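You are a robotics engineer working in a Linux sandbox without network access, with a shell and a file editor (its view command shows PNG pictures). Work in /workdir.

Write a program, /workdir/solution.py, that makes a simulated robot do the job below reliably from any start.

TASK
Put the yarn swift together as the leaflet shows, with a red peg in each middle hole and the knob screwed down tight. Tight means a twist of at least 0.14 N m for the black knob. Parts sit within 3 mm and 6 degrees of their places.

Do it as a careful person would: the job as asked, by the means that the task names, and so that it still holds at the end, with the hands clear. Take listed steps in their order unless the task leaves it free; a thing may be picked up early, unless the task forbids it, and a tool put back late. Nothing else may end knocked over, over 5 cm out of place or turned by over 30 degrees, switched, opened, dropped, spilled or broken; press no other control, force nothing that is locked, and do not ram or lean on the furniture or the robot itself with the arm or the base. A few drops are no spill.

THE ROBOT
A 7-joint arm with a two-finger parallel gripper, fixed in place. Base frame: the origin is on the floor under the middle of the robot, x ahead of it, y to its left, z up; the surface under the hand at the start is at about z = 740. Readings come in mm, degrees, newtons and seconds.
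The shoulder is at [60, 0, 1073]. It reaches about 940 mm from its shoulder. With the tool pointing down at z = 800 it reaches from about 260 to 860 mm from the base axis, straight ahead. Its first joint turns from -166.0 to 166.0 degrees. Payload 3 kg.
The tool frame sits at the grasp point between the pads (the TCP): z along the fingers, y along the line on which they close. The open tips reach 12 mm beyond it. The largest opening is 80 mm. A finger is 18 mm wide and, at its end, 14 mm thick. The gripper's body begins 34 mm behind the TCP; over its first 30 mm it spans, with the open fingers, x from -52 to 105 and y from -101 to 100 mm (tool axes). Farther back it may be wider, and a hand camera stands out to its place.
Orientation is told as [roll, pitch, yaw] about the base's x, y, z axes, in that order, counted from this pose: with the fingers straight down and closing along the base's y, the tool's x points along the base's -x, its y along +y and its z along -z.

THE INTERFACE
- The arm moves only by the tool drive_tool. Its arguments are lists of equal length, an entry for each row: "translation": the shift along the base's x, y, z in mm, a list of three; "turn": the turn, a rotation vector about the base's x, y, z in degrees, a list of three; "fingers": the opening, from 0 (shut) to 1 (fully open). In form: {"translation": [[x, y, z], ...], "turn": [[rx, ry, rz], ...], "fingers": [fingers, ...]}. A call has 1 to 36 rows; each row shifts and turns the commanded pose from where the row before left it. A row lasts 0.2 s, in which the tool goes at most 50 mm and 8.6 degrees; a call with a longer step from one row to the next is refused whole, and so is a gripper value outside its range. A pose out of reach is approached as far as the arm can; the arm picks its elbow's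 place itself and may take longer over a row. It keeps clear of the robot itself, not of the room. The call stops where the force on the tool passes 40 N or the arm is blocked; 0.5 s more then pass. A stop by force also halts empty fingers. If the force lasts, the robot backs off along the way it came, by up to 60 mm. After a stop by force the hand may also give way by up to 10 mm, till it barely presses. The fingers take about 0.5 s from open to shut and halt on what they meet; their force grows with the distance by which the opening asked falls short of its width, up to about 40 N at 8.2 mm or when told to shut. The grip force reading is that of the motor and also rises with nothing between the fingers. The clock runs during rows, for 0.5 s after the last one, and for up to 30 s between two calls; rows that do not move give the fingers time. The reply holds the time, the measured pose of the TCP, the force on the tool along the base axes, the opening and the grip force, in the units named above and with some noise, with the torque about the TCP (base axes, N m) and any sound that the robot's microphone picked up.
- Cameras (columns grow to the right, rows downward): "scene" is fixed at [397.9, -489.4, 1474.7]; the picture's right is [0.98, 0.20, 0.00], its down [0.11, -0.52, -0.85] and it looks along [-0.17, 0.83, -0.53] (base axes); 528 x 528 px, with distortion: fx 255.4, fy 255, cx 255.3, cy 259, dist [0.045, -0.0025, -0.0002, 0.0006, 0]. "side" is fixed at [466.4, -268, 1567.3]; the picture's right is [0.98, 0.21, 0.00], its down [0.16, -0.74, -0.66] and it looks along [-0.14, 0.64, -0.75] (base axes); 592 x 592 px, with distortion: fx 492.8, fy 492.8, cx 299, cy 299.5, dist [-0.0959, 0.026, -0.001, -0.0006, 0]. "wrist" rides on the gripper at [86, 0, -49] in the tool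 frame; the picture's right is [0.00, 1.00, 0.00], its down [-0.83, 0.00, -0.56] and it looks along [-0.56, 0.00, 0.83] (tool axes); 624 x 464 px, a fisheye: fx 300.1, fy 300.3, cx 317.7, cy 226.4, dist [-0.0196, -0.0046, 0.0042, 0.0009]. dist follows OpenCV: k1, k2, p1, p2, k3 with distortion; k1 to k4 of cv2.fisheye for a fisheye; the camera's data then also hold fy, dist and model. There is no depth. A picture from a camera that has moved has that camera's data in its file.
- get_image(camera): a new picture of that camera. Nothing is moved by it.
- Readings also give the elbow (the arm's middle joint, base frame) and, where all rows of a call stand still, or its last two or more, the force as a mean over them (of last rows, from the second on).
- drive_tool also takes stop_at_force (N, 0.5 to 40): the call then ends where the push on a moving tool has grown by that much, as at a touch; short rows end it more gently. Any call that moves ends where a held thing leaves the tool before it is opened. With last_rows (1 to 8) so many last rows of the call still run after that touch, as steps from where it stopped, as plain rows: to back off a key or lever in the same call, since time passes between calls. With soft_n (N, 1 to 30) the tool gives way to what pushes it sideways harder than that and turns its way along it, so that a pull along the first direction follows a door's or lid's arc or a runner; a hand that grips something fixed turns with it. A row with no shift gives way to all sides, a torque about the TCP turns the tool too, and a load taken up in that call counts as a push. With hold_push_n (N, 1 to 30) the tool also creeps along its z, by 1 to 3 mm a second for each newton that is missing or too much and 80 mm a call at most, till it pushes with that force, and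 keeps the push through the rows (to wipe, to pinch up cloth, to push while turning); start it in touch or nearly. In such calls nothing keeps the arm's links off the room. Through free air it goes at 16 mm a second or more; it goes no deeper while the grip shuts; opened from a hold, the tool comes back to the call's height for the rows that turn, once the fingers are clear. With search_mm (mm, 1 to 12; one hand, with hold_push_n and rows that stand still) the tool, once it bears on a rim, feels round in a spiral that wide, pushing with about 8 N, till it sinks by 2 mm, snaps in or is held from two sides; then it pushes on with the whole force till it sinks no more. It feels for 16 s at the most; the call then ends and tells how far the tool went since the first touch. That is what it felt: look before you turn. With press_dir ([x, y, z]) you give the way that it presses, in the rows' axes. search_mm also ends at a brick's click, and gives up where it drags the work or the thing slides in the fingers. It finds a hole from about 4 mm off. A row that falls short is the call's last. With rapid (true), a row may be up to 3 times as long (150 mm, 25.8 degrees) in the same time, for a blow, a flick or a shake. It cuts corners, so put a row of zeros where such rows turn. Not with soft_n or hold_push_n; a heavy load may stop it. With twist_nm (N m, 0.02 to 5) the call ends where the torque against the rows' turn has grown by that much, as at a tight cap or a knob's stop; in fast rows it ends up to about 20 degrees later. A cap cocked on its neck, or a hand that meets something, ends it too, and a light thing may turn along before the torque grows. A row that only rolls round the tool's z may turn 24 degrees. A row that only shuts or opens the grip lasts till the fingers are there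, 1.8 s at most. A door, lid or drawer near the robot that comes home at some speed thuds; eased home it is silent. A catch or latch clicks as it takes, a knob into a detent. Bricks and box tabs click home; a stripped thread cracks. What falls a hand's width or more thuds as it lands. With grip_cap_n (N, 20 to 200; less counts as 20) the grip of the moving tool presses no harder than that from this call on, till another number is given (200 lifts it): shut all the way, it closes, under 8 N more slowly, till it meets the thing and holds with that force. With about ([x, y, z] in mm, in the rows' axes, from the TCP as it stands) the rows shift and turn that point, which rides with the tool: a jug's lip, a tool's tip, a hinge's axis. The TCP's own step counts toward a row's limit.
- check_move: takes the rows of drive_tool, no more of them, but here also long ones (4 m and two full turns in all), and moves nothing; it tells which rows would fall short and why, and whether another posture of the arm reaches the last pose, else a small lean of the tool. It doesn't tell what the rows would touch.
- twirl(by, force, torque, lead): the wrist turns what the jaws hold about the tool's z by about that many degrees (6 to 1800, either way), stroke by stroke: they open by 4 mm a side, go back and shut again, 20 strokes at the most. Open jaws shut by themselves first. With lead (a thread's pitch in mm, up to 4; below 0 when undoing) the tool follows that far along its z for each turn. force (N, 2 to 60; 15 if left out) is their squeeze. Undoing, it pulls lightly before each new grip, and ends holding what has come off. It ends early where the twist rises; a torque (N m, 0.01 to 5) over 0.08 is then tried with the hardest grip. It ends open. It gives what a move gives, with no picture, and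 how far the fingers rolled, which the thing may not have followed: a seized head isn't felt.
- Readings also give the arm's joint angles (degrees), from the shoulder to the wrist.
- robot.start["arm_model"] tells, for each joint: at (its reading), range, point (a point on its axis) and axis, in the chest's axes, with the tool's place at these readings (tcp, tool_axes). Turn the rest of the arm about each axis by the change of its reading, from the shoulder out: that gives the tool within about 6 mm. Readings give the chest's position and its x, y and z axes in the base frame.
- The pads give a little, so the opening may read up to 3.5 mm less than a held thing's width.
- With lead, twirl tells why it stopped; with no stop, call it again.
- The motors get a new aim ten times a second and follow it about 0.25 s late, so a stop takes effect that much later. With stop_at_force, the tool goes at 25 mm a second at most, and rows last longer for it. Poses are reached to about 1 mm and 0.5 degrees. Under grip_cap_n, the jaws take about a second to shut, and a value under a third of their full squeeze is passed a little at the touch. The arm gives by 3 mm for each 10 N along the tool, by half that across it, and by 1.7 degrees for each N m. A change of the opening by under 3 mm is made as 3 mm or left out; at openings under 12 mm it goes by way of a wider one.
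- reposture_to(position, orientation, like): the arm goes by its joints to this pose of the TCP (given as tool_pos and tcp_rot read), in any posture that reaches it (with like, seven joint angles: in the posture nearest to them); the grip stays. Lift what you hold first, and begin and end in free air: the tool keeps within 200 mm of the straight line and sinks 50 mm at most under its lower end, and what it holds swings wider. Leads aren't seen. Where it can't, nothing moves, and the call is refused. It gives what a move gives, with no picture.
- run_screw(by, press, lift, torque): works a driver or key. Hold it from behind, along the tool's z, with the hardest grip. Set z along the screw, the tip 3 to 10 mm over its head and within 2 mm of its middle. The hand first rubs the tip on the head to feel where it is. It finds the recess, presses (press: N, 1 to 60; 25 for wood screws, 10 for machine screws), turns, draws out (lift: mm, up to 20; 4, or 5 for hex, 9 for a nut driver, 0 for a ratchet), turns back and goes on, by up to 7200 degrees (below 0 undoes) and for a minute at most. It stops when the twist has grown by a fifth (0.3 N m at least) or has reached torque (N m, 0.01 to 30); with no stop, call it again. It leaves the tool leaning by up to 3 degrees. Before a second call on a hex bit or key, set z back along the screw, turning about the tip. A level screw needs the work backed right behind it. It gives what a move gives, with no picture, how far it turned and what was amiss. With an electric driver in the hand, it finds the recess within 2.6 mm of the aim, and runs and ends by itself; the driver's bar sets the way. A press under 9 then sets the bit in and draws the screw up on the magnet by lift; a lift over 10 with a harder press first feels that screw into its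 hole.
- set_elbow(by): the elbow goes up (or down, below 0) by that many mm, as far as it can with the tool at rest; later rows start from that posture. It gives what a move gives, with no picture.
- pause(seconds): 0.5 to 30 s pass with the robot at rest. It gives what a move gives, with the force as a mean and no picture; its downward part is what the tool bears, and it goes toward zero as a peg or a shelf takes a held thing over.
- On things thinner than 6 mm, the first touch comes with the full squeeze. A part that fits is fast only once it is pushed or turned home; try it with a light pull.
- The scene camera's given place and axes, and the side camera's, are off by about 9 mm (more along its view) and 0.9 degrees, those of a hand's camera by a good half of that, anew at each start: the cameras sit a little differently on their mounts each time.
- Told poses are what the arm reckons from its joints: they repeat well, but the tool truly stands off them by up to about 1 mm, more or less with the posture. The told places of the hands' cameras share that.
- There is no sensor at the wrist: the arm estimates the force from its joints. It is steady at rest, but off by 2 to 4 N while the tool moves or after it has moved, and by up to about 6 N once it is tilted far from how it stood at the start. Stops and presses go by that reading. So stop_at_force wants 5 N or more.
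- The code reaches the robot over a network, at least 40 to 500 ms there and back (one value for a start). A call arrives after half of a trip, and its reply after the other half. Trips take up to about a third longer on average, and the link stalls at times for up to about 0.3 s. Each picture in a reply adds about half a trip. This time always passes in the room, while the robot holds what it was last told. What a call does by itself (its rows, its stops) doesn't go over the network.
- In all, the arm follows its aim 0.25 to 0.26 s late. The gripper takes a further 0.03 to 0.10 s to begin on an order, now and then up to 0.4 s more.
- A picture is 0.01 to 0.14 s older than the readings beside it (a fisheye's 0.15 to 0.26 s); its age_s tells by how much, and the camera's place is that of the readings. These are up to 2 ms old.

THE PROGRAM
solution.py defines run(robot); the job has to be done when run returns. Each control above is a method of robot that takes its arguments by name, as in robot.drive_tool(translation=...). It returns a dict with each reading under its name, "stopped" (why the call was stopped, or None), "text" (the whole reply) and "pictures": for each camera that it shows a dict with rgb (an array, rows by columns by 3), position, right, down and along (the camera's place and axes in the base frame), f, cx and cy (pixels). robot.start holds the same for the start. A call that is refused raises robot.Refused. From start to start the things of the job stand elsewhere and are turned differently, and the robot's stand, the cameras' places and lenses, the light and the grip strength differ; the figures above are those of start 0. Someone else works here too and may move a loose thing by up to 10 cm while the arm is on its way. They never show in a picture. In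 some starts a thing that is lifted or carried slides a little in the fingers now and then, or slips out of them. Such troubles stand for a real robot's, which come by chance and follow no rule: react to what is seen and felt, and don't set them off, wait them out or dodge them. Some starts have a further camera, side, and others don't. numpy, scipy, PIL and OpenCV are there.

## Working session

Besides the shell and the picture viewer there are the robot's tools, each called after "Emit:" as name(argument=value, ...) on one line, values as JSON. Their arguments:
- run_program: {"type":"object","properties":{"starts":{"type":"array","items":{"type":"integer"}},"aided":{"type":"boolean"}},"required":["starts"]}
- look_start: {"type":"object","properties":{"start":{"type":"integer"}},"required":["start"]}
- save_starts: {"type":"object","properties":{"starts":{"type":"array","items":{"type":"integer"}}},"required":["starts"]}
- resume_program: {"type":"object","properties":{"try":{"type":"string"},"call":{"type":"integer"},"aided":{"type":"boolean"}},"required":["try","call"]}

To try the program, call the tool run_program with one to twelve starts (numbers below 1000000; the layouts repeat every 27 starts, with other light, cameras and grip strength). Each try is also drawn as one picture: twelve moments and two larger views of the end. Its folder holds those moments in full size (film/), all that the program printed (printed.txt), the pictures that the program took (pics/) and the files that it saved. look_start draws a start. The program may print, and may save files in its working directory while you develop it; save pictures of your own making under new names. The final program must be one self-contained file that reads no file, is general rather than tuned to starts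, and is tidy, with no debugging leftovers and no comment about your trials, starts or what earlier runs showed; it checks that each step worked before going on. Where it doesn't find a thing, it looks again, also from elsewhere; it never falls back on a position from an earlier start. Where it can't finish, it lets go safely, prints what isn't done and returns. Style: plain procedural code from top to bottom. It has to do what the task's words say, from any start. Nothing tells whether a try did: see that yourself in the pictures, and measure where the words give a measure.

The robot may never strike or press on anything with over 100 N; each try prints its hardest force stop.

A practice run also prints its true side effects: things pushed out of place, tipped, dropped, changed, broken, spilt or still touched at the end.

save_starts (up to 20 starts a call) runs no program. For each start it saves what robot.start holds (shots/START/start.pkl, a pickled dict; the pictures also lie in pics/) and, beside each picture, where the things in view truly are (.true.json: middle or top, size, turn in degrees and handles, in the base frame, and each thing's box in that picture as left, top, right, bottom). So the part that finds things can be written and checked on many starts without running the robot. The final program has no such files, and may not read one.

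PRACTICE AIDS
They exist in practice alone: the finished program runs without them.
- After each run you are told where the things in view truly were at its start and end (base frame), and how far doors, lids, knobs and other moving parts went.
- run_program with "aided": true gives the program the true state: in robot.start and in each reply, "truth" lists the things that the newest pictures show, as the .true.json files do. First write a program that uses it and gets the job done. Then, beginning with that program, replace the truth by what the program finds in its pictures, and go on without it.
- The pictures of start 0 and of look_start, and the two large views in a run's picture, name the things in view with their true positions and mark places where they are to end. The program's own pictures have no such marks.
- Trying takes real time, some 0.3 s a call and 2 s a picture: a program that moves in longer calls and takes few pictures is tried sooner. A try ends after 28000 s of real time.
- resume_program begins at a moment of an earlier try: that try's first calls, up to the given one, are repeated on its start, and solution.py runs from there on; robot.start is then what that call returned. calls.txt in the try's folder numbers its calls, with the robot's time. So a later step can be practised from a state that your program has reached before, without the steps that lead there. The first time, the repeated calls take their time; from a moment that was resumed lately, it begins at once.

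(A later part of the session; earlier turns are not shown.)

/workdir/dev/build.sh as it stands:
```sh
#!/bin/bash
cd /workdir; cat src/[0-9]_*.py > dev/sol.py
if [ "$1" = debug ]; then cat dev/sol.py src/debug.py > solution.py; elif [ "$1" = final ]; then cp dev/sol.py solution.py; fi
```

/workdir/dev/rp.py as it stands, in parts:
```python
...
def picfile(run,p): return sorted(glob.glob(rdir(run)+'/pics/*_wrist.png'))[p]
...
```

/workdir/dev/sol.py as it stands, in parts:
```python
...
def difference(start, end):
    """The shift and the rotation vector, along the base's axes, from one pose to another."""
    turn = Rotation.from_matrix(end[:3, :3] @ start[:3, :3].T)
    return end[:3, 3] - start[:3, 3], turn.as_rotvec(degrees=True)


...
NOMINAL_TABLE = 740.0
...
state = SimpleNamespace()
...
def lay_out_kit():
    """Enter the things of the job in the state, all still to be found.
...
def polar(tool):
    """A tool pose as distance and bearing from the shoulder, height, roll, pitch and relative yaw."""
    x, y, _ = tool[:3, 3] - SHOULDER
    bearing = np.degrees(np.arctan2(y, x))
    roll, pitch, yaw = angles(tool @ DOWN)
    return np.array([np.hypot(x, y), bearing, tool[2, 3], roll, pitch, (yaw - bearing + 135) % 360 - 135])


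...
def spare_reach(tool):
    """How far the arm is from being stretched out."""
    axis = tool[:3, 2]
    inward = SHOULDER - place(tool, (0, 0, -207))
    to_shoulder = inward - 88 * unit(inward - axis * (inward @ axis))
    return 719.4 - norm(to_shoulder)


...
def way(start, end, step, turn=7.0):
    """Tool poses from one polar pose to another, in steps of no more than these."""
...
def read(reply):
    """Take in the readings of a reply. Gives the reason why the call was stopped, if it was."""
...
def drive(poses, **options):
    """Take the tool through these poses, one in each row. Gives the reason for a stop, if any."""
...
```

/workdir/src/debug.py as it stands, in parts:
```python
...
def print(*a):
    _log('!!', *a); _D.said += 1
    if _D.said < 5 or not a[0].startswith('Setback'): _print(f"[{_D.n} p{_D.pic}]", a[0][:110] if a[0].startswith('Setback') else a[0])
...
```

```bash
cd /workdir && dev/lg 019_start21 128 180 170 | grep -v "route"
```

```text
[128 p34 179s] fit dark arm 1 q 0.93 [332.1 504.73 739.23 0. 0. 141.82] err [-0.9 -0.3 -0.8] tilt 0
[129 p34 180s] > drive 2 [303.8, 525.4, 797.0] [-0.1, 0.0, 141.6] F [2.3, 2.5, 1.5] gap 49.4 
[130 p34 184s] > drive 13 9 [304.7, 526.9, 755.8] [0.0, 0.0, 142.1] F [-0.4, 0.5, 1.2] gap 49.4 
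[130 p34 184s] feel False [-0.1 -0.5 0.4]
[132 p35 185s] fit dark arm 1 q 0.94 [331.64 505.01 739.71 0. 0.02 141.87] err [-1.4 0. -0.3] tilt 0
[133 p35 186s] > drive 1 [304.1, 525.6, 757.5] [0.0, 0.0, 141.6] F [2.2, 0.5, -0.2] gap 49.4 
[134 p35 187s] > drive 1 [304.0, 525.8, 757.6] [0.0, -0.3, 141.7] F [1.7, 0.1, 2.0] gap 30.0 
[135 p35 189s] > drive 6 [303.8, 526.3, 787.2] [0.0, -0.4, 141.7] F [0.7, 0.9, -1.1] gap 30.0 
[137 p36 190s] fit dark arm 1 held q 0.94 [-34.91 0.45 -17.32 -0.13 0.4 0.1 ] err [-0.9 0.5 0. ] tilt 0
[137 p36 190s] best_turn 180.834302588587
[138 p36 195s] > drive 17 [501.2, 478.4, 863.3] [0.4, -0.2, 179.9] F [1.1, 0.0, -1.8] gap 30.0 
[140 p37 196s] fit dark arm 1 held q 0.93 [-34.92 0.48 -17.31 -0.05 0.39 0.09] err [-0.3 -0.5 0.1] tilt 0
[140 p37 196s] fit foot 1 q 0.86 [537.04 478.14 739.27 -0. -0.01 -0.83] err [ 0. 0.1 -0.7] tilt 0
[141 p37 197s] > drive 2 [502.2, 478.1, 841.6] [-0.3, -0.5, 180.0] F [1.7, 0.9, -1.0] gap 30.0 
[143 p38 198s] fit dark arm 1 held q 0.92 [-34.86 0.47 -17.37 -0.09 0.37 0.09] err [-0.7 0.4 0.1] tilt 0
[143 p38 198s] fit foot 1 q 0.87 [536.76 478.2 739.34 -0. -0.01 -0.83] err [-0.2 0.2 -0.7] tilt 0
[144 p38 200s] > drive 1 [501.3, 478.2, 842.0] [0.4, -0.3, 179.5] F [0.3, 1.0, -0.7] gap 30.0 
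[146 p39 201s] fit dark arm 1 held q 0.92 [-34.87 0.5 -17.37 0.02 0.39 0.08] err [-0.4 -0.2 -0.6] tilt 0
[146 p39 201s] fit foot 1 q 0.86 [536.9 478.03 739.22 0. -0.01 -0.83] err [-0.1 0. -0.8] tilt 0
[147 p39 203s] > drive 7 6 [501.7, 478.1, 834.4] [0.0, -0.3, -179.9] F [0.9, 1.7, -1.4] gap 30.0 
[147 p39 203s] feel False [ 0.4 0.5 -0.1]
[148 p39 204s] > drive 11 12 [501.6, 478.8, 824.2] [-0.2, -0.2, 179.7] F [0.0, 0.1, 0.1] gap 30.0 {'stopped': "row 5: TOUCH; th
[148 p39 204s] feel True [ 0.5 -0.2 -20.9]
[149 p39 205s] > drive 1 [502.1, 478.0, 827.6] [0.1, -1.1, -179.7] F [-2.2, 2.2, -2.7] gap 30.0 
[151 p40 206s] fit dark arm 1 held q 0.75 [-35.71 0.48 -10.06 0.03 6.77 -0.19] err [-0.2 0.5 1.7] tilt 8
[151 p40 206s] fit foot 1 q 0.65 [536.85 478.12 739.32 0. -0.01 -0.83] err [-0.2 0.1 -0.7] tilt 0
[152 p40 208s] > drive 2 [503.3, 478.0, 826.8] [-0.2, -6.4, 179.9] F [1.7, 2.2, -1.3] gap 30.0 
[154 p41 209s] fit dark arm 1 held q 0.80 [-35.72 0.56 -11.55 -0.03 9.06 -0.03] err [-0.7 0.1 0.1] tilt 3
[154 p41 209s] fit foot 1 q 0.87 [536.8 478.12 739.3 0. -0.01 -0.83] err [-0.2 0.1 -0.7] tilt 0
[155 p41 210s] > drive 1 [504.2, 477.5, 827.5] [0.0, -9.3, 179.9] F [0.1, 1.3, -1.3] gap 30.0 
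[157 p42 211s] fit dark arm 1 held q 0.83 [-35.73 0.57 -11.57 0. 9.09 -0.02] err [-1.1 -0. 0.1] tilt 0
[157 p42 211s] fit foot 1 q 0.88 [536.79 478.07 739.28 0. -0.01 -0.83] err [-0.2 0.1 -0.7] tilt 0
[158 p42 213s] > drive 10 12 [504.0, 478.2, 825.7] [-0.1, -9.3, 179.9] F [-1.3, 0.7, -0.9] gap 30.0 {'stopped': "row 3: TOUCH; th
[158 p42 213s] feel True [ 0.3 0.4 -22.9]
[159 p42 214s] > drive 1 [503.9, 478.1, 829.3] [0.2, -9.1, -179.5] F [-1.9, 1.6, -2.0] gap 30.0 
[161 p43 215s] fit dark arm 1 held q 0.82 [-35.71 0.63 -10.68 0.06 10.34 -0.08] err [-1.2 -0.1 -0.2] tilt 1
[161 p43 215s] fit foot 1 q 0.81 [536.95 478.32 739.37 0. -0.01 -0.83] err [-0.1 0.3 -0.6] tilt 0
[162 p43 216s] > drive 1 [503.0, 478.9, 830.7] [-0.3, -10.1, -180.0] F [2.0, 1.6, -0.5] gap 30.0 
[164 p44 217s] fit dark arm 1 held q 0.83 [-35.71 0.63 -10.7 0.05 10.35 -0.08] err [-1.2 -0.3 -0.4] tilt 0
[164 p44 217s] fit foot 1 q 0.86 [536.75 478.01 739.29 0. -0.01 -0.83] err [-0.3 0. -0.7] tilt 0
[165 p44 218s] > drive 1 [502.0, 477.4, 829.7] [0.2, -10.4, 180.0] F [1.4, 1.3, 0.3] gap 30.0 
[167 p45 219s] fit dark arm 1 held q 0.80 [-35.72 0.65 -10.68 0.1 10.34 -0.07] err [-1.1 0.4 -0.5] tilt 0
[167 p45 219s] fit foot 1 q 0.87 [536.87 478.05 739.27 0. -0.01 -0.83] err [-0.1 0.1 -0.7] tilt 0
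[168 p45 221s] > drive 1 [502.0, 477.5, 829.8] [0.2, -10.4, 180.0] F [1.5, 1.2, 0.3] gap 30.0 
[170 p46 222s] fit dark arm 1 held q 0.81 [-35.7 0.64 -10.69 0.05 10.33 -0.07] err [-1.2 0.4 -0.5] tilt 0
[170 p46 222s] fit foot 1 q 0.86 [536.88 478.05 739.28 0.01 -0.01 -0.83] err [-0.1 0. -0.7] tilt 0
[171 p46 223s] > drive 1 [502.4, 478.2, 829.3] [-0.3, -10.3, -180.0] F [2.2, 0.8, -0.6] gap 30.0 
[173 p47 224s] fit dark arm 1 held q 0.83 [-35.7 0.62 -10.71 0.02 10.34 -0.09] err [-1.1 0.4 -0.4] tilt 0
[173 p47 224s] fit foot 1 q 0.88 [536.83 478.2 739.31 0.01 -0.01 -0.83] err [-0.2 0.2 -0.7] tilt 0
[174 p47 227s] > drive 10 12 [502.3, 478.1, 805.2] [-0.2, -10.1, -180.0] F [1.0, 0.1, 1.0] gap 30.0 
[174 p47 227s] feel False [ 0.3 0.7 -2.5]
[174 p47 227s] == leave_seated
[175 p47 228s] > drive 1 [501.9, 478.3, 802.8] [-0.3, -10.4, -180.0] F [2.1, -0.1, 1.6] gap 35.0 
[176 p47 229s] > drive 2 7 [502.9, 477.9, 803.1] [-0.3, -10.4, -180.0] F [0.3, 0.4, 1.4] gap 35.0 
[176 p47 229s] feel False [-0.6 0.2 -0.4]
[177 p47 230s] > drive 1 [502.8, 478.0, 803.1] [0.0, -10.0, 180.0] F [1.1, 2.5, 0.6] gap 49.8 
[179 p48 231s] fit dark arm 1 q 0.88 [536. 478.39 787.69 0.15 0.05 179.92] err [-1. 0.4 -0.3] tilt 0
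[180 p48 233s] > drive 6 [502.0, 478.1, 863.5] [0.0, -10.0, 180.0] F [1.4, 0.5, -0.3] gap 49.8 
```

```bash
cd /workdir && dev/build.sh debug && python3 -c "import solution"
```

```text
(no output)
```

Emit:
run_program(starts=[16,24,25,26,59,72,75], aided=true)

```text
start 16: the program ran to its end; ended at 585 s after 305 calls; force stops 0; side effects: none; picture: runs/020_start16/film.png
truly, at the start (base frame, mm): swift foot middle [656.0, 333.0, 781.0], turned -15.0 degrees; brass collar middle [343.0, 417.0, 747.0], turned -140.0 degrees; dark lower arm middle [296.0, 582.0, 750.0], turned 135.0 degrees; pale upper arm middle [561.0, 123.0, 750.0], turned 134.0 degrees; red peg middle [694.0, 139.0, 799.0], turned -33.0 degrees; red peg middle [736.0, 112.0, 799.0], turned -33.0 degrees; red peg middle [778.0, 85.0, 799.0], turned -33.0 degrees; red peg middle [820.0, 58.0, 799.0], turned -33.0 degrees; black knob middle [495.0, 642.0, 755.0], turned -174.0 degrees
truly, at the end (base frame, mm): swift foot middle [579.0, 317.0, 781.0], turned -12.0 degrees; brass collar middle [580.0, 316.0, 781.0], turned -154.0 degrees; dark lower arm middle [580.0, 317.0, 798.0], turned -5.0 degrees; pale upper arm middle [580.0, 317.0, 798.0], turned 85.0 degrees; red peg middle [593.0, 462.0, 847.0], turned 40.0 degrees; red peg middle [435.0, 330.0, 847.0], turned -51.0 degrees; red peg middle [725.0, 303.0, 847.0], turned -50.0 degrees; red peg middle [566.0, 172.0, 847.0], turned -68.0 degrees; black knob middle [579.0, 317.0, 825.0], turned 159.0 degrees
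[305 p76] The yarn swift is put together.
calls 305 pics 76 clock 585 cpu 24

start 24: the program ran to its end; ended at 578 s after 336 calls; force stops 0; side effects: none; picture: runs/020_start24/film.png
truly, at the start (base frame, mm): swift foot middle [677.0, 438.0, 781.0], turned -160.0 degrees; brass collar middle [458.0, 533.0, 747.0], turned -77.0 degrees; dark lower arm middle [279.0, 465.0, 750.0], turned -44.0 degrees; pale upper arm middle [590.0, 131.0, 750.0], turned -50.0 degrees; red peg middle [752.0, 291.0, 799.0], turned -50.0 degrees; red peg middle [784.0, 252.0, 799.0], turned -50.0 degrees; red peg middle [815.0, 214.0, 799.0], turned -50.0 degrees; red peg middle [847.0, 175.0, 799.0], turned -50.0 degrees; black knob middle [418.0, 613.0, 755.0], turned -154.0 degrees
truly, at the end (base frame, mm): swift foot middle [573.0, 406.0, 781.0], turned -160.0 degrees; brass collar middle [573.0, 407.0, 781.0], turned -105.0 degrees; dark lower arm middle [572.0, 407.0, 798.0], turned 175.0 degrees; pale upper arm middle [572.0, 407.0, 798.0], turned -96.0 degrees; red peg middle [428.0, 420.0, 847.0], turned -51.0 degrees; red peg middle [587.0, 551.0, 847.0], turned -141.0 degrees; red peg middle [558.0, 263.0, 847.0], turned -141.0 degrees; red peg middle [717.0, 393.0, 847.0], turned -5.0 degrees; black knob middle [573.0, 406.0, 825.0], turned 179.0 degrees
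[336 p87] The yarn swift is put together.
calls 336 pics 87 clock 578 cpu 27

start 25: the program ran to its end; ended at 663 s after 319 calls; force stops 0; side effects: none; picture: runs/020_start25/film.png
truly, at the start (base frame, mm): swift foot middle [666.0, 387.0, 781.0], turned -122.0 degrees; brass collar middle [480.0, 636.0, 747.0], turned -41.0 degrees; dark lower arm middle [361.0, 399.0, 750.0], turned -36.0 degrees; pale upper arm middle [660.0, 87.0, 750.0], turned 137.0 degrees; red peg middle [708.0, 214.0, 799.0], turned -47.0 degrees; red peg middle [742.0, 177.0, 799.0], turned -47.0 degrees; red peg middle [776.0, 140.0, 799.0], turned -47.0 degrees; red peg middle [810.0, 104.0, 799.0], turned -47.0 degrees; black knob middle [501.0, 507.0, 755.0], turned -129.0 degrees; peg block middle [759.0, 159.0, 749.0], turned -47.0 degrees
truly, at the end (base frame, mm): swift foot middle [619.0, 342.0, 781.0], turned -125.0 degrees; brass collar middle [619.0, 342.0, 781.0], turned -29.0 degrees; dark lower arm middle [619.0, 342.0, 798.0], turned -15.0 degrees; pale upper arm middle [619.0, 342.0, 798.0], turned 75.0 degrees; red peg middle [480.0, 380.0, 847.0], turned -60.0 degrees; red peg middle [657.0, 482.0, 847.0], turned -150.0 degrees; red peg middle [581.0, 202.0, 847.0], turned -150.0 degrees; red peg middle [759.0, 303.0, 847.0], turned -16.0 degrees; black knob middle [619.0, 342.0, 824.0], turned 64.0 degrees
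[319 p81] The yarn swift is put together.
calls 319 pics 81 clock 662 cpu 25

start 26: the program ran to its end; ended at 541 s after 305 calls; force stops 0; side effects: none; picture: runs/020_start26/film.png
truly, at the start (base frame, mm): swift foot middle [560.0, 507.0, 781.0], turned 58.0 degrees; brass collar middle [426.0, 636.0, 747.0], turned -170.0 degrees; dark lower arm middle [282.0, 408.0, 750.0], turned -46.0 degrees; pale upper arm middle [622.0, 326.0, 750.0], turned -128.0 degrees; red peg middle [676.0, 233.0, 799.0], turned -80.0 degrees; red peg middle [685.0, 184.0, 799.0], turned -80.0 degrees; red peg middle [693.0, 135.0, 799.0], turned -80.0 degrees; red peg middle [702.0, 86.0, 799.0], turned -80.0 degrees; black knob middle [241.0, 566.0, 755.0], turned -180.0 degrees; peg block middle [689.0, 160.0, 749.0], turned -80.0 degrees
truly, at the end (base frame, mm): swift foot middle [487.0, 474.0, 781.0], turned 56.0 degrees; brass collar middle [488.0, 474.0, 781.0], turned -158.0 degrees; dark lower arm middle [488.0, 475.0, 798.0], turned -166.0 degrees; pale upper arm middle [487.0, 475.0, 798.0], turned -76.0 degrees; red peg middle [451.0, 615.0, 847.0], turned -121.0 degrees; red peg middle [347.0, 438.0, 847.0], turned -30.0 degrees; red peg middle [628.0, 511.0, 847.0], turned -30.0 degrees; red peg middle [524.0, 334.0, 847.0], turned -104.0 degrees; black knob middle [487.0, 474.0, 824.0], turned 179.0 degrees
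[305 p77] The yarn swift is put together.
calls 305 pics 77 clock 541 cpu 24

start 59: the program ran to its end; ended at 921 s after 480 calls; force stops 0; side effects: none; picture: runs/020_start59/film.png
truly, at the start (base frame, mm): swift foot middle [514.0, 620.0, 781.0], turned 22.0 degrees; brass collar middle [358.0, 455.0, 747.0], turned 55.0 degrees; dark lower arm middle [251.0, 472.0, 750.0], turned -46.0 degrees; pale upper arm middle [703.0, 177.0, 750.0], turned 134.0 degrees; red peg middle [793.0, 284.0, 799.0], turned -61.0 degrees; red peg middle [817.0, 240.0, 799.0], turned -61.0 degrees; red peg middle [841.0, 197.0, 799.0], turned -61.0 degrees; red peg middle [865.0, 153.0, 799.0], turned -61.0 degrees; black knob middle [469.0, 343.0, 755.0], turned 130.0 degrees
truly, at the end (base frame, mm): swift foot middle [481.0, 500.0, 781.0], turned 24.0 degrees; brass collar middle [481.0, 500.0, 781.0], turned 82.0 degrees; dark lower arm middle [481.0, 499.0, 798.0], turned -176.0 degrees; pale upper arm middle [481.0, 499.0, 798.0], turned 94.0 degrees; red peg middle [336.0, 489.0, 847.0], turned -41.0 degrees; red peg middle [470.0, 644.0, 847.0], turned -130.0 degrees; red peg middle [492.0, 354.0, 847.0], turned -41.0 degrees; red peg middle [699.0, 292.0, 749.0], turned -36.0 degrees; black knob middle [481.0, 500.0, 824.0], turned 159.0 degrees
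[311 p78] Setback: the peg 1 has slipped out of the fingers
[323 p82] Setback: no peg can be brought to a hole
[335 p86] Setback: no peg can be brought to a hole
[347 p90] Setback: no peg can be brought to a hole
[480 p134] Not done: 1 middle holes have no peg
calls 480 pics 134 clock 920 cpu 41

start 72: the program ran to its end; ended at 431 s after 313 calls; force stops 0; side effects: none; picture: runs/020_start72/film.png
truly, at the start (base frame, mm): swift foot middle [629.0, 570.0, 781.0], turned 4.0 degrees; brass collar middle [307.0, 770.0, 747.0], turned -29.0 degrees; dark lower arm middle [260.0, 584.0, 750.0], turned -39.0 degrees; pale upper arm middle [580.0, 251.0, 750.0], turned -50.0 degrees; red peg middle [640.0, 323.0, 799.0], turned -35.0 degrees; red peg middle [681.0, 294.0, 799.0], turned -35.0 degrees; red peg middle [722.0, 266.0, 799.0], turned -35.0 degrees; red peg middle [763.0, 237.0, 799.0], turned -35.0 degrees; black knob middle [372.0, 722.0, 755.0], turned 82.0 degrees; peg block middle [701.0, 280.0, 749.0], turned -35.0 degrees
truly, at the end (base frame, mm): swift foot middle [410.0, 477.0, 781.0], turned 5.0 degrees; brass collar middle [411.0, 477.0, 781.0], turned -43.0 degrees; dark lower arm middle [410.0, 477.0, 798.0], turned -3.0 degrees; pale upper arm middle [410.0, 477.0, 798.0], turned -94.0 degrees; red peg middle [640.0, 323.0, 799.0], turned -35.0 degrees; red peg middle [681.0, 294.0, 799.0], turned -35.0 degrees; red peg middle [722.0, 266.0, 799.0], turned -35.0 degrees; red peg middle [763.0, 237.0, 799.0], turned -35.0 degrees; black knob middle [549.0, 616.0, 755.0], turned 82.0 degrees
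[130 p33] Setback: the knob has slipped out of the fingers
[156 p40] Setback: there is no way to take the knob
[168 p44] Setback: there is no way to take the knob
[180 p48] Setback: there is no way to take the knob
[313 p92] Not done: the knob is not on; the knob is not tight; 4 middle holes have no peg
calls 313 pics 92 clock 431 cpu 30

start 75: the program ran to its end; ended at 710 s after 403 calls; force stops 0; side effects: none; picture: runs/020_start75/film.png
truly, at the start (base frame, mm): swift foot middle [606.0, 513.0, 781.0], turned -164.0 degrees; brass collar middle [439.0, 553.0, 747.0], turned -8.0 degrees; dark lower arm middle [333.0, 505.0, 750.0], turned -38.0 degrees; pale upper arm middle [651.0, 204.0, 750.0], turned -34.0 degrees; red peg middle [690.0, 348.0, 799.0], turned -45.0 degrees; red peg middle [725.0, 312.0, 799.0], turned -45.0 degrees; red peg middle [760.0, 277.0, 799.0], turned -45.0 degrees; red peg middle [795.0, 242.0, 799.0], turned -45.0 degrees; black knob middle [338.0, 831.0, 755.0], turned -73.0 degrees
truly, at the end (base frame, mm): swift foot middle [532.0, 455.0, 781.0], turned -165.0 degrees; brass collar middle [532.0, 455.0, 781.0], turned 31.0 degrees; dark lower arm middle [532.0, 455.0, 798.0], turned 0.0 degrees; pale upper arm middle [532.0, 455.0, 798.0], turned -90.0 degrees; red peg middle [387.0, 455.0, 847.0], turned -45.0 degrees; red peg middle [532.0, 600.0, 847.0], turned -135.0 degrees; red peg middle [532.0, 310.0, 847.0], turned -135.0 degrees; red peg middle [678.0, 455.0, 847.0], turned 0.0 degrees; black knob middle [532.0, 455.0, 825.0], turned -118.0 degrees
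[36 p10] Setback: the collar is no longer where it was
[403 p105] The yarn swift is put together.
calls 403 pics 105 clock 709 cpu 30
```

```bash
cd /workdir && dev/lg 020_start59 290 325 170 | grep -v "route"; echo; dev/lg 020_start72 112 157 170 | grep -v "route" | awk '!/fit (foot|dark|pale|leaf|peg|collar)/'
```

```text
[290 p73 625s] > drive 1 [491.2, 354.8, 869.8] [0.1, -10.2, 3.8] F [-1.5, 0.8, 0.9] gap 15.8 
[290 p73 625s] == leave_seated
[291 p73 626s] > drive 1 [490.7, 353.7, 869.9] [0.1, -10.2, 3.8] F [-0.9, 0.6, 0.4] gap 20.7 
[292 p73 628s] > drive 3 7 [491.5, 355.3, 867.8] [0.1, -10.2, 3.8] F [-0.9, 0.6, 0.0] gap 20.7 
[292 p73 628s] feel False [-0.3 -0.5 -0.5]
[293 p73 629s] > drive 1 [491.5, 355.2, 867.6] [0.1, -10.2, 3.8] F [-0.9, 0.8, -0.2] gap 35.9 
[295 p74 631s] fit peg 2 1 q 0.88 [490.93 354.84 793.72 0.35 -0.12 4.13] err [-1.2 0.5 0.7] tilt 0
[296 p74 633s] > drive 6 [491.2, 354.8, 928.1] [0.0, -10.2, 3.8] F [-1.5, 0.5, 0.8] gap 35.9 
[298 p75 635s] fit foot 1 q 0.94 [480.71 499.87 739.41 -0. -0.02 1.11] err [-0.3 -0.1 -0.6] tilt 0
[298 p75 635s] fit dark arm 1 q 0.91 [480.71 499.85 787.7 0.14 0.05 4.4 ] err [-0.3 0.8 -0.3] tilt 0
[298 p75 635s] fit pale arm 1 q 0.94 [480.75 499.77 787.76 0.03 -0.01 94.26] err [-0.2 0.8 -0.2] tilt 0
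[298 p75 635s] == check_seat peg 2 
[298 p75 635s] fit peg 2 1 q 0.87 [491.22 355.16 793.27 0.47 -0.02 4.32] err [-0.8 0.7 0.3] tilt 0
[298 p75 635s] plan_grip peg 1 24.2 [ 0. 78. -10.] 270 0.2s
[298 p75 635s] == insert peg 1 
[298 p75 635s] == pick peg 1 
[298 p75 635s] plan_grip peg 1 24.2 [ 0. 78. -10.] 270 0.2s
[299 p75 641s] > drive 21 [865.2, 153.4, 883.6] [0.0, -9.8, 29.0] F [0.6, 0.7, 1.5] gap 35.9 
[301 p76 643s] fit peg block 1 q 0.93 [828.53 218.73 740.45 0.02 0.02 118.88] err [-0.5 -0.3 0.4] tilt 0
[301 p76 643s] fit peg 1 1 q 0.87 [864.62 153.14 745.18 0.39 -0.08 118.88] err [-0. 0.3 0.2] tilt 0
[302 p76 644s] > drive 2 [864.5, 154.4, 862.7] [0.0, -9.8, 29.1] F [0.4, 1.2, 0.6] gap 35.9 
[303 p76 648s] > drive 13 9 [865.7, 153.3, 822.5] [0.0, -10.4, 28.7] F [-0.2, 0.5, 1.1] gap 35.9 
[303 p76 648s] feel False [-0.6 -0. 0.7]
[305 p77 649s] fit peg block 1 q 0.94 [828.52 218.95 740.16 0.02 0.02 118.77] err [-0.5 -0. 0.2] tilt 0
[305 p77 649s] fit peg 1 1 q 0.88 [864.45 153.23 744.96 0.24 -0.05 118.77] err [-0.3 0.3 -0. ] tilt 0
[306 p77 651s] > drive 1 [864.5, 153.9, 823.9] [-0.1, -10.5, 28.7] F [-0.1, 0.1, 1.0] gap 35.9 
[307 p77 652s] > drive 1 [864.3, 153.9, 823.5] [-0.3, -10.0, 28.7] F [-0.3, -0.2, 1.2] gap 16.0 
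[308 p77 654s] > drive 6 [864.6, 153.9, 853.5] [-0.3, -10.0, 28.7] F [-0.3, 1.4, -0.7] gap 16.0 
[310 p78 656s] fit peg 1 1 held q 0.90 [-13.06 0.15 -77.55 -0.15 9.82 0.1 ] err [-0.1 -0.2 -0.3] tilt 0
[310 p78 656s] best_turn 90
[311 p78 660s] > drive 23 [726.2, 408.5, 900.6] [0.4, -9.8, 72.2] F [-0.2, 0.7, 1.6] gap 0.0 {'stopped': 'row 16: the held thing left the tool; the commanded pose is now 
[311 p78 660s] !! Setback: the peg 1 has slipped out of the fingers
[311 p78 660s] == regroup
[312 p78 663s] > drive 6 [726.0, 408.6, 960.8] [0.4, -9.8, 72.2] F [2.4, 0.8, -0.3] gap 0.0 
[315 p79 668s] > drive 12 [514.4, 230.4, 1149.2] [0.0, 0.0, 26.8] F [0.8, 0.0, 0.7] gap 80.1 
[318 p80 672s] > drive 8 [338.2, 427.7, 1150.6] [0.0, -0.1, 57.0] F [0.3, 1.0, 1.3] gap 80.1 
[321 p81 676s] > drive 8 [87.5, 508.9, 1149.6] [-0.3, -0.1, 87.0] F [-0.4, 0.5, 3.0] gap 80.1 
[323 p82 678s] fit foot 4 q 0.94 [480.46 498.96 739.6 -0.02 -0.02 1.1 ] 
[323 p82 678s] fit leaflet 4 q 0.95 [700.35 648.18 739.91 -0. 0. -47.52] 
[323 p82 678s] fit peg block 4 q 0.90 [828.97 218.18 739.98 0.02 0.02 118.82] 
[323 p82 678s] == check_seat peg 1 
[323 p82 678s] == find peg 1 
[323 p82 678s] stencil peg 1 0 [(0.82, [696.0, 288.0, 54.0]), (0.44, [672.0, 256.0, 54.0]), (0.38, [720.0, 320.0, 54.0])]
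[323 p82 678s] fit peg 1 4 q 0.61 [661.19 233.34 746.58 0. 87.6 57.23] 
[323 p82 678s] fit peg 1 4 q 0.87 [ 729.12 334.84 747.6 -0. 87.6 -125.3 ] 
[323 p82 678s] fit peg 1 4 q 0.50 [650.47 212.47 747.11 -0. 87.6 59.52] 
[323 p82 678s] plan_grip peg 1 inf None None 0.0s
[323 p82 678s] cross yaw 5 0.0 0.0s
[323 p82 678s] plan_grip peg 1 inf None None 0.0s
[323 p82 678s] !! Setback: no peg can be brought to a hole
[323 p82 678s] == regroup
[324 p82 681s] > drive 1 [87.3, 509.0, 1149.5] [-0.2, -0.1, 86.9] F [-0.6, 0.6, 2.7] gap 80.1 

[112 p28 167s] > drive 1 [562.0, 518.4, 804.1] [0.1, 4.5, 84.9] F [0.3, -1.0, -1.8] gap 49.6 
[115 p29 170s] > drive 6 [562.1, 517.7, 863.6] [0.1, 4.5, 84.9] F [0.4, -1.2, 0.0] gap 49.6 
[117 p30 171s] == check_seat pale arm 
[117 p30 171s] == insert knob 
[117 p30 171s] == pick knob 
[117 p30 171s] plan_grip knob 10.2 [ 0. 23. -0.] 90 0.1s
[118 p30 175s] > drive 9 [371.5, 719.9, 824.1] [-0.2, 0.1, 91.1] F [-0.8, 1.3, -1.4] gap 52.5 
[120 p31 176s] fit knob 1 q 0.80 [372.58 721.53 740.19 0. -0. 0.92] err [ 0.6 -0.5 0.2] tilt 0
[121 p31 178s] > drive 2 [372.3, 722.1, 802.9] [0.2, 0.2, 90.8] F [-0.3, 0.1, 0.3] gap 52.5 
[122 p31 181s] > drive 13 9 [372.7, 721.4, 764.6] [0.2, 0.2, 90.8] F [-0.7, -0.9, -1.4] gap 52.5 
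[122 p31 181s] feel False [-0.1 0.1 -1.4]
[124 p32 182s] fit knob 1 q 0.87 [372.37 721.68 740.12 0. -0. 0.92] err [ 0.4 -0.3 0.1] tilt 0
[125 p32 184s] > drive 1 [372.3, 721.5, 761.7] [-0.2, -0.4, 90.8] F [0.7, -0.5, -1.8] gap 52.5 
[126 p32 185s] > drive 1 [372.2, 721.6, 761.8] [-0.2, -0.4, 90.8] F [-0.2, -0.6, -1.1] gap 32.6 
[127 p32 186s] > drive 6 [373.0, 721.5, 791.6] [-0.2, -0.4, 90.8] F [-0.8, -1.1, -2.4] gap 32.6 
[129 p33 188s] fit knob 1 held q 0.88 [ 0.13 0.24 -21.76 0.02 1.71 -0.02] err [ 0.5 0.3 -0.1] tilt 0
[129 p33 188s] best_turn 75
[130 p33 190s] > drive 19 [472.5, 607.3, 838.6] [-0.1, -0.8, 83.8] F [0.6, 0.6, -0.9] gap 0.0 {'stopped': 'row 10: the held thing left the tool; the commanded pose is now
[130 p33 190s] !! Setback: the knob has slipped out of the fingers
[130 p33 190s] == regroup
[131 p33 192s] > drive 6 [472.3, 606.8, 898.4] [-0.1, -0.7, 83.9] F [-0.8, 0.2, -1.0] gap 0.0 
[134 p34 198s] > drive 19 [541.7, 168.6, 1149.7] [0.0, 0.0, 19.1] F [-2.0, 0.9, -1.1] gap 79.9 
[137 p35 202s] > drive 8 [393.4, 385.9, 1149.9] [0.0, 0.0, 49.1] F [-1.4, -1.2, -1.9] gap 79.9 
[140 p36 205s] > drive 8 [155.0, 500.6, 1149.2] [0.1, 0.0, 79.3] F [0.0, -1.9, -0.5] gap 79.9 
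[142 p37 206s] == check_seat knob 
[142 p37 206s] == find knob 
[142 p37 206s] stencil knob 0 [(0.86, [544.0, 608.0, 0.0]), (0.71, [684.0, 1028.0, 0.0]), (0.68, [872.0, -120.0, 0.0])]
[142 p37 206s] fit knob 4 q 0.61 [546.36 611.56 738.32 0. -0. -1.06] 
[142 p37 206s] fit knob 4 q 0.79 [ 549.03 615.56 769.91 -180. 0. 179.05] 
[142 p37 206s] fit knob 4 q 0.62 [ 854.86 -118.88 756.18 178.36 90. 168.94] 
[142 p37 206s] fit knob 4 q 0.50 [ 861.16 -133.1 756.27 -3.89 90. 33.84] 
[142 p37 206s] fit knob 4 q 0.53 [ 874.9 -138.39 756.36 -7.26 90. 67.46] 
[142 p37 206s] fit knob 4 q 0.50 [ 880.85 -107.76 756.29 68.64 90. -48.77] 
[142 p37 206s] == shove [-150. 30.] 0.0
[142 p37 206s] plan_grip pale arm 11.6 [70. 17. -0.] 0 0.0s
[143 p37 212s] > drive 15 [562.7, 516.9, 865.2] [0.0, 0.0, 85.1] F [-0.9, -1.1, -0.6] gap 50.0 
[146 p38 215s] > drive 2 [561.7, 519.1, 844.8] [-0.1, 0.0, 85.1] F [-0.6, -0.3, -1.6] gap 50.0 
[147 p38 218s] > drive 13 9 [560.9, 518.3, 805.8] [0.0, 0.0, 84.6] F [-1.5, 0.2, -1.3] gap 50.0 
[147 p38 218s] feel False [ 0.9 0. -0.7]
[150 p39 220s] > drive 1 [561.8, 518.2, 804.3] [0.0, 0.0, 85.1] F [-0.1, -0.3, -0.5] gap 50.0 
[151 p39 222s] > drive 1 [561.8, 518.3, 804.5] [0.0, 0.0, 85.1] F [0.0, 0.2, -0.8] gap 30.0 
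[152 p39 228s] > drive 27 [415.1, 547.1, 805.3] [-0.2, -0.2, 86.0] F [9.4, -2.7, 0.2] gap 30.0 
[153 p39 229s] > drive 1 [415.1, 547.1, 805.8] [-0.2, -0.3, 86.1] F [-0.5, -2.4, -2.8] gap 50.0 
[154 p39 231s] > drive 6 [410.5, 548.1, 864.2] [-0.3, 0.2, 85.1] F [-0.3, -0.2, -3.3] gap 50.0 
[156 p40 232s] cross yaw 175 0.0 1.1s
[156 p40 232s] == shift knob [ 274.03 645.47 766.08 180. 62. -108.34]
[156 p40 232s] == pick knob 
[156 p40 232s] plan_grip knob inf None None 0.0s
[156 p40 232s] !! Setback: there is no way to take the knob
[156 p40 232s] == regroup
[157 p40 234s] > drive 6 [410.5, 548.2, 924.7] [-0.3, 0.2, 85.1] F [0.4, -1.6, -2.1] gap 50.0 
```

```bash
cd /workdir && cat dev/mont.py && cat > dev/pics.py <<'E'
import sys; from rp import *
run=sys.argv[1]; ps=[int(a) for a in sys.argv[2:]]
ims=[cv2.imread(picfile(run,p)) for p in ps]
for im,p in zip(ims,ps): cv2.putText(im,str(p),(8,24),0,0.8,(0,0,255),2)
while len(ims)%2: ims.append(ims[0]*0)
cv2.imwrite('view/p.png',np.vstack([np.hstack(ims[i:i+2]) for i in range(0,len(ims),2)]))
E
dev/py dev/pics.py 020_start59 78 80; cp view/p.png view/p1.png; dev/py dev/pics.py 020_start72 33 36 39 40;  python3 -c "
import cv2,numpy as np
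cv2.imwrite('/workdir/view/p2.png',np.vstack([cv2.imread('/workdir/view/p1.png'),cv2.imread('/workdir/view/p.png')]))"
```

```text
import cv2, numpy as np, sys
def mont(files, cols, out, w=None, labels=None):
    ims=[]
    for i,f in enumerate(files):
        im=cv2.imread(f) if isinstance(f,str) else f.copy()
        if im is None: im=np.zeros((100,100,3),np.uint8)
        if w: im=cv2.resize(im,(w,int(im.shape[0]*w/im.shape[1])),interpolation=cv2.INTER_AREA if w<im.shape[1] else cv2.INTER_CUBIC)
        if labels: cv2.putText(im,str(labels[i]),(4,18),0,0.6,(0,0,255),2)
        ims.append(im)
    H=max(i.shape[0] for i in ims); W=max(i.shape[1] for i in ims)
    rows=(len(ims)+cols-1)//cols
    M=np.zeros((rows*H,cols*W,3),np.uint8)
    for i,im in enumerate(ims):
        M[i//cols*H:i//cols*H+im.shape[0], i%cols*W:i%cols*W+im.shape[1]]=im
    cv2.imwrite(out,M)
if __name__=='__main__':
    mont(sys.argv[4:],int(sys.argv[2]),sys.argv[1],int(sys.argv[3]) or None,[f.split('/')[-1][:-4] for f in sys.argv[4:]])
```

View /workdir/view/p2.png

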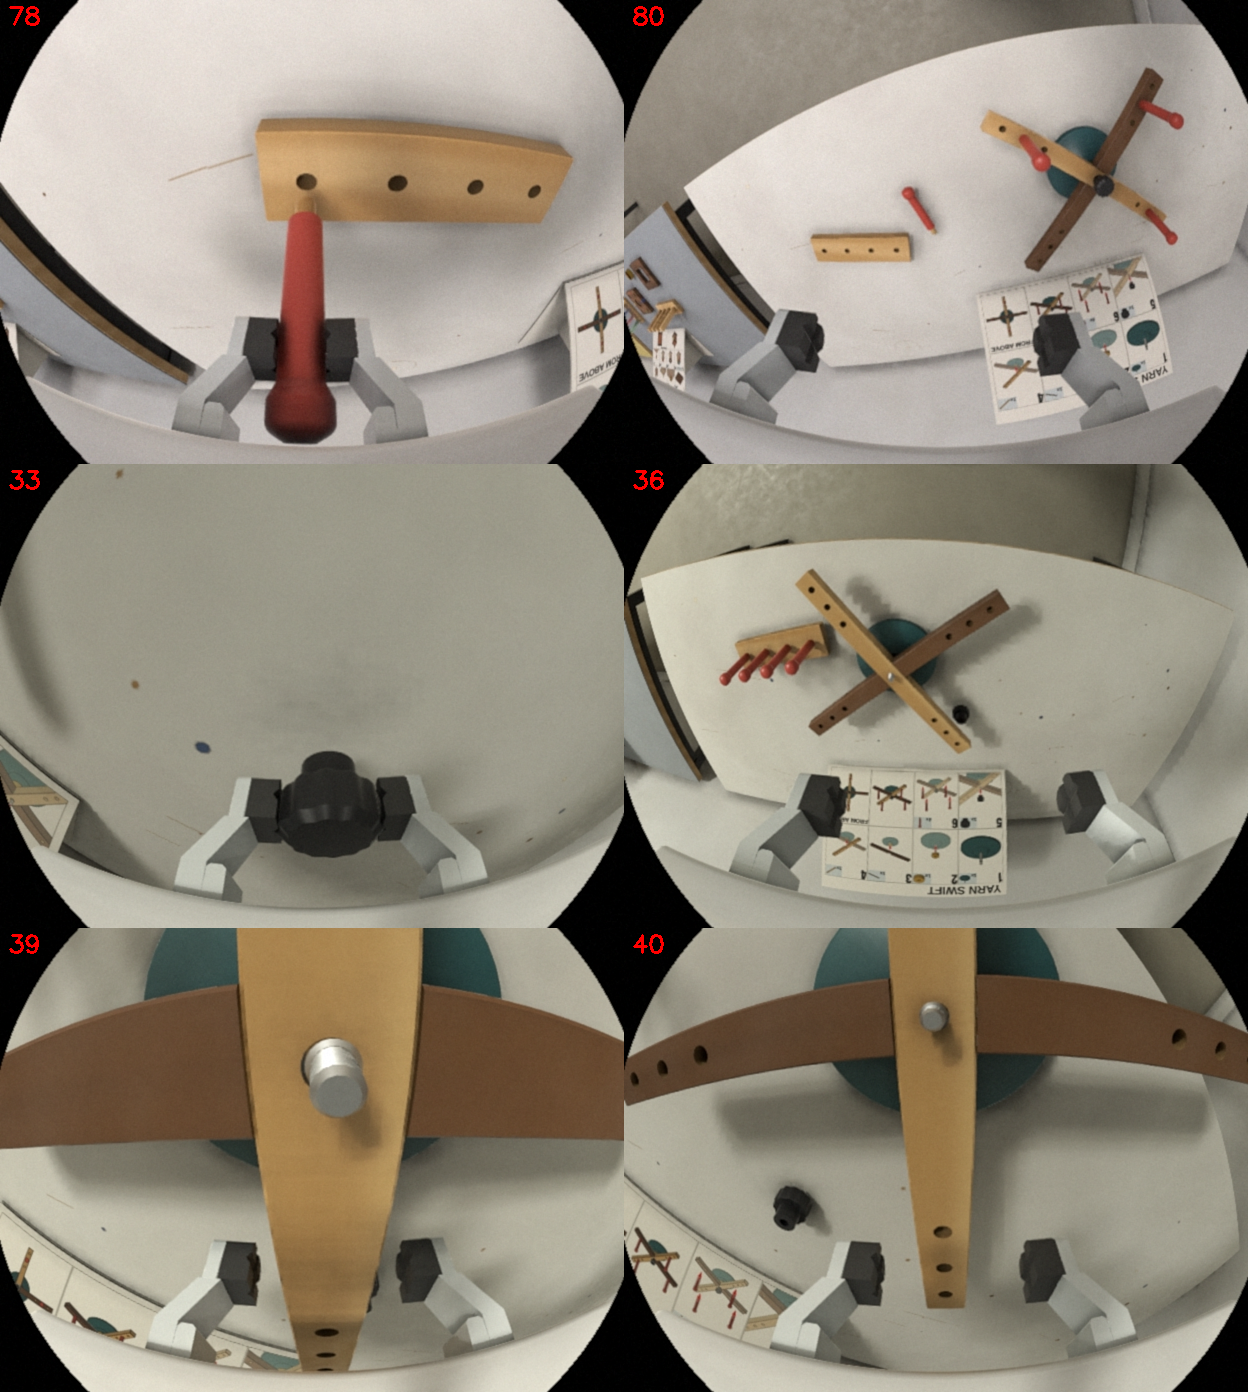

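```bash
cd /workdir && dev/build.sh && cat dev/sol.py > solution.py && cat >> solution.py <<'E'

def run(robot):
    vars(state).update(robot=robot, held=None, opening=80, mount=None, told_mount=None, table=NOMINAL_TABLE, ground=None, tight=False, setbacks=0)
    lay_out_kit(); read(robot.pause(seconds=0.5))
    drive(way(polar(state.tool), np.array([550,45,1000,0,0,30.]), 40))
    out=open('out.txt','w')
    for pitch,z in ((48,757),(-48,850),(20,757),(-20,760)):
        for r in (300,380,460,600,750):
            line=''
            for yaw in range(-105,196,15):
                end=np.array([r,45,z,0,pitch,yaw]); mid=end+[0,0,60,0,0,0]
                poses=way(polar(state.tool),mid,60,12)+way(mid,end,60)
                st=[difference(a,b) for a,b in zip([state.tool,*poses],poses)]
                rep=robot.check_move(translation=[s.tolist() for s,_ in st],turn=[t.tolist() for _,t in st],fingers=[1]*len(st))
                out.write(f"{pitch} {r} {yaw} {len(st)} {spare_reach(poses[-1]):.0f} {rep['text']!r}\n")
    out.close()
E
```

```text
(no output)
```

Emit:
run_program(starts=[0], aided=true)

```text
start 0: the program ran to its end; ended at 142 s after 422 calls; force stops 0; side effects: none; picture: runs/021_start0/film.png
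truly, at the start (base frame, mm): swift foot middle [425.0, 527.0, 781.0], turned -67.0 degrees; brass collar middle [296.0, 423.0, 747.0], turned 20.0 degrees; dark lower arm middle [58.0, 621.0, 750.0], turned -28.0 degrees; pale upper arm middle [465.0, 198.0, 750.0], turned -38.0 degrees; red peg middle [563.0, 327.0, 799.0], turned -7.0 degrees; red peg middle [613.0, 321.0, 799.0], turned -7.0 degrees; red peg middle [662.0, 316.0, 799.0], turned -7.0 degrees; red peg middle [712.0, 310.0, 799.0], turned -7.0 degrees; black knob middle [286.0, 597.0, 755.0], turned -119.0 degrees; peg block middle [638.0, 319.0, 749.0], turned -7.0 degrees
truly, at the end (base frame, mm): swift foot middle [425.0, 527.0, 781.0], turned -67.0 degrees; brass collar middle [296.0, 423.0, 747.0], turned 20.0 degrees; dark lower arm middle [58.0, 621.0, 750.0], turned -28.0 degrees; pale upper arm middle [465.0, 198.0, 750.0], turned -38.0 degrees; red peg middle [563.0, 327.0, 799.0], turned -7.0 degrees; red peg middle [613.0, 321.0, 799.0], turned -7.0 degrees; red peg middle [662.0, 316.0, 799.0], turned -7.0 degrees; red peg middle [712.0, 310.0, 799.0], turned -7.0 degrees; black knob middle [286.0, 597.0, 755.0], turned -119.0 degrees; peg block middle [638.0, 319.0, 749.0], turned -7.0 degrees; leaflet middle [579.0, 729.0, 873.0], turned -46.0 degrees
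```

```bash
cd /workdir && f=$(ls -d runs/021*)/out.txt; cut -d' ' -f6- $f | sed 's/[0-9.]\+/N/g' | cut -c1-260 | sort | uniq -c | sort -rn | head -8
```

```text
    366 'every row is in reach'
      7 'would fall short: row N, N, N (row N: the arm is stretched; short by N mm and N degrees; no clear posture reaches the last pose from here; it does with the tool turned by [N, -N, -N] degrees about the base axes)'
      6 'would fall short: row N, N, N, N (row N: the arm is stretched; short by N mm and N degrees; no clear posture reaches the last pose from here)'
      5 'would fall short: row N, N, N (row N: the arm is stretched; short by N mm and N degrees; no clear posture reaches the last pose from here; it does with the tool turned by [N, -N, N] degrees about the base axes)'
      5 "would fall short: row N, N, N, N (row N: the arm would meet the robot's body; short by N mm and N degrees; another posture of the arm reaches the last pose)"
      5 "would fall short: row N, N, N (row N: the arm would meet the robot's body; short by N mm and N degrees; another posture of the arm reaches the last pose)"
      4 'would fall short: row N, N, N, N, N (row N: the arm is stretched; short by N mm and N degrees; no clear posture reaches the last pose from here)'
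      2 'would fall short: row N (row N: the arm is stretched; short by N mm and N degrees; no clear posture reaches the last pose from here; it does with the tool turned by [N, -N, N] degrees about the base axes)'
```

```bash
cd /workdir && python3 - <<'E'
import collections
R=collections.OrderedDict()
for l in open('runs/021_start0/out.txt'):
    p,r,y,n,sp,t=l.split(' ',5)
    c='.' if 'every row' in t else 'S' if 'stretched' in t else 'B' if 'body' in t else 'J'
    if int(sp)<8: c=c.lower() if c!='.' else ','
    R.setdefault((p,r),[]).append(c)
    if c=='J': print(p,r,y,t[:200])
print('yaw -105..195 by 15')
for k,v in R.items(): print(k,''.join(v))
E
```

```text
48 300 180 'would fall short: row 14, 15, 16 (row 14: joint 5 at its end (1 is at the shoulder); short by 21.0 mm and 11.0 degrees; no clear posture reaches the last pose from here; it does with the tool turned 
48 300 195 'would fall short: row 13, 14, 15, 16, 17 (row 13: joint 5 at its end (1 is at the shoulder); short by 4.0 mm and 2.0 degrees; another posture of the arm reaches the last pose)'

48 380 180 'would fall short: row 15, 16 (row 15: joint 5 at its end (1 is at the shoulder); short by 30.0 mm and 2.0 degrees; no clear posture reaches the last pose from here; it does with the tool turned by [7
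48 460 180 'would fall short: row 16 (row 16: joint 5 at its end (1 is at the shoulder); short by 20.0 mm and 0.0 degrees; no clear posture reaches the last pose from here; it does with the tool turned by [7.0, 
-48 300 0 'would fall short: row 5, 6, 7 (row 5: joint 4, 5 at its end (1 is at the shoulder); short by 8.0 mm and 2.0 degrees; no clear posture reaches the last pose from here; it does with the tool turned by 
-48 300 45 'would fall short: row 5, 6 (row 5: joint 4 at its end (1 is at the shoulder); short by 32.0 mm and 6.0 degrees; another posture of the arm reaches the last pose)'

-48 380 -30 'would fall short: row 8, 9 (row 8: joint 4, 6 at its end (1 is at the shoulder); short by 21.0 mm and 0.0 degrees; another posture of the arm reaches the last pose)'

-48 460 -15 'would fall short: row 6, 7, 8 (row 6: joint 6 at its end (1 is at the shoulder); short by 13.0 mm and 6.0 degrees; another posture of the arm reaches the last pose)'

yaw -105..195 by 15
('48', '300') ...................JJ
('48', '380') ...................J.
('48', '460') ...................J.
('48', '600') .....................
('48', '750') ..sssssssssss........
('-48', '300') BBBBBBBJBBJ..........
('-48', '380') BBBBBJB..............
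('-48', '460') ......J..............
('-48', '600') .....................
('-48', '750') s.............sssssss
('20', '300') .....................
('20', '380') .....................
('20', '460') .....................
('20', '600') .....................
('20', '750') ....sssssss..........
('-20', '300') .....B...............
('-20', '380') .....................
('-20', '460') .....................
('-20', '600') .....................
('-20', '750') ................,ssss
```

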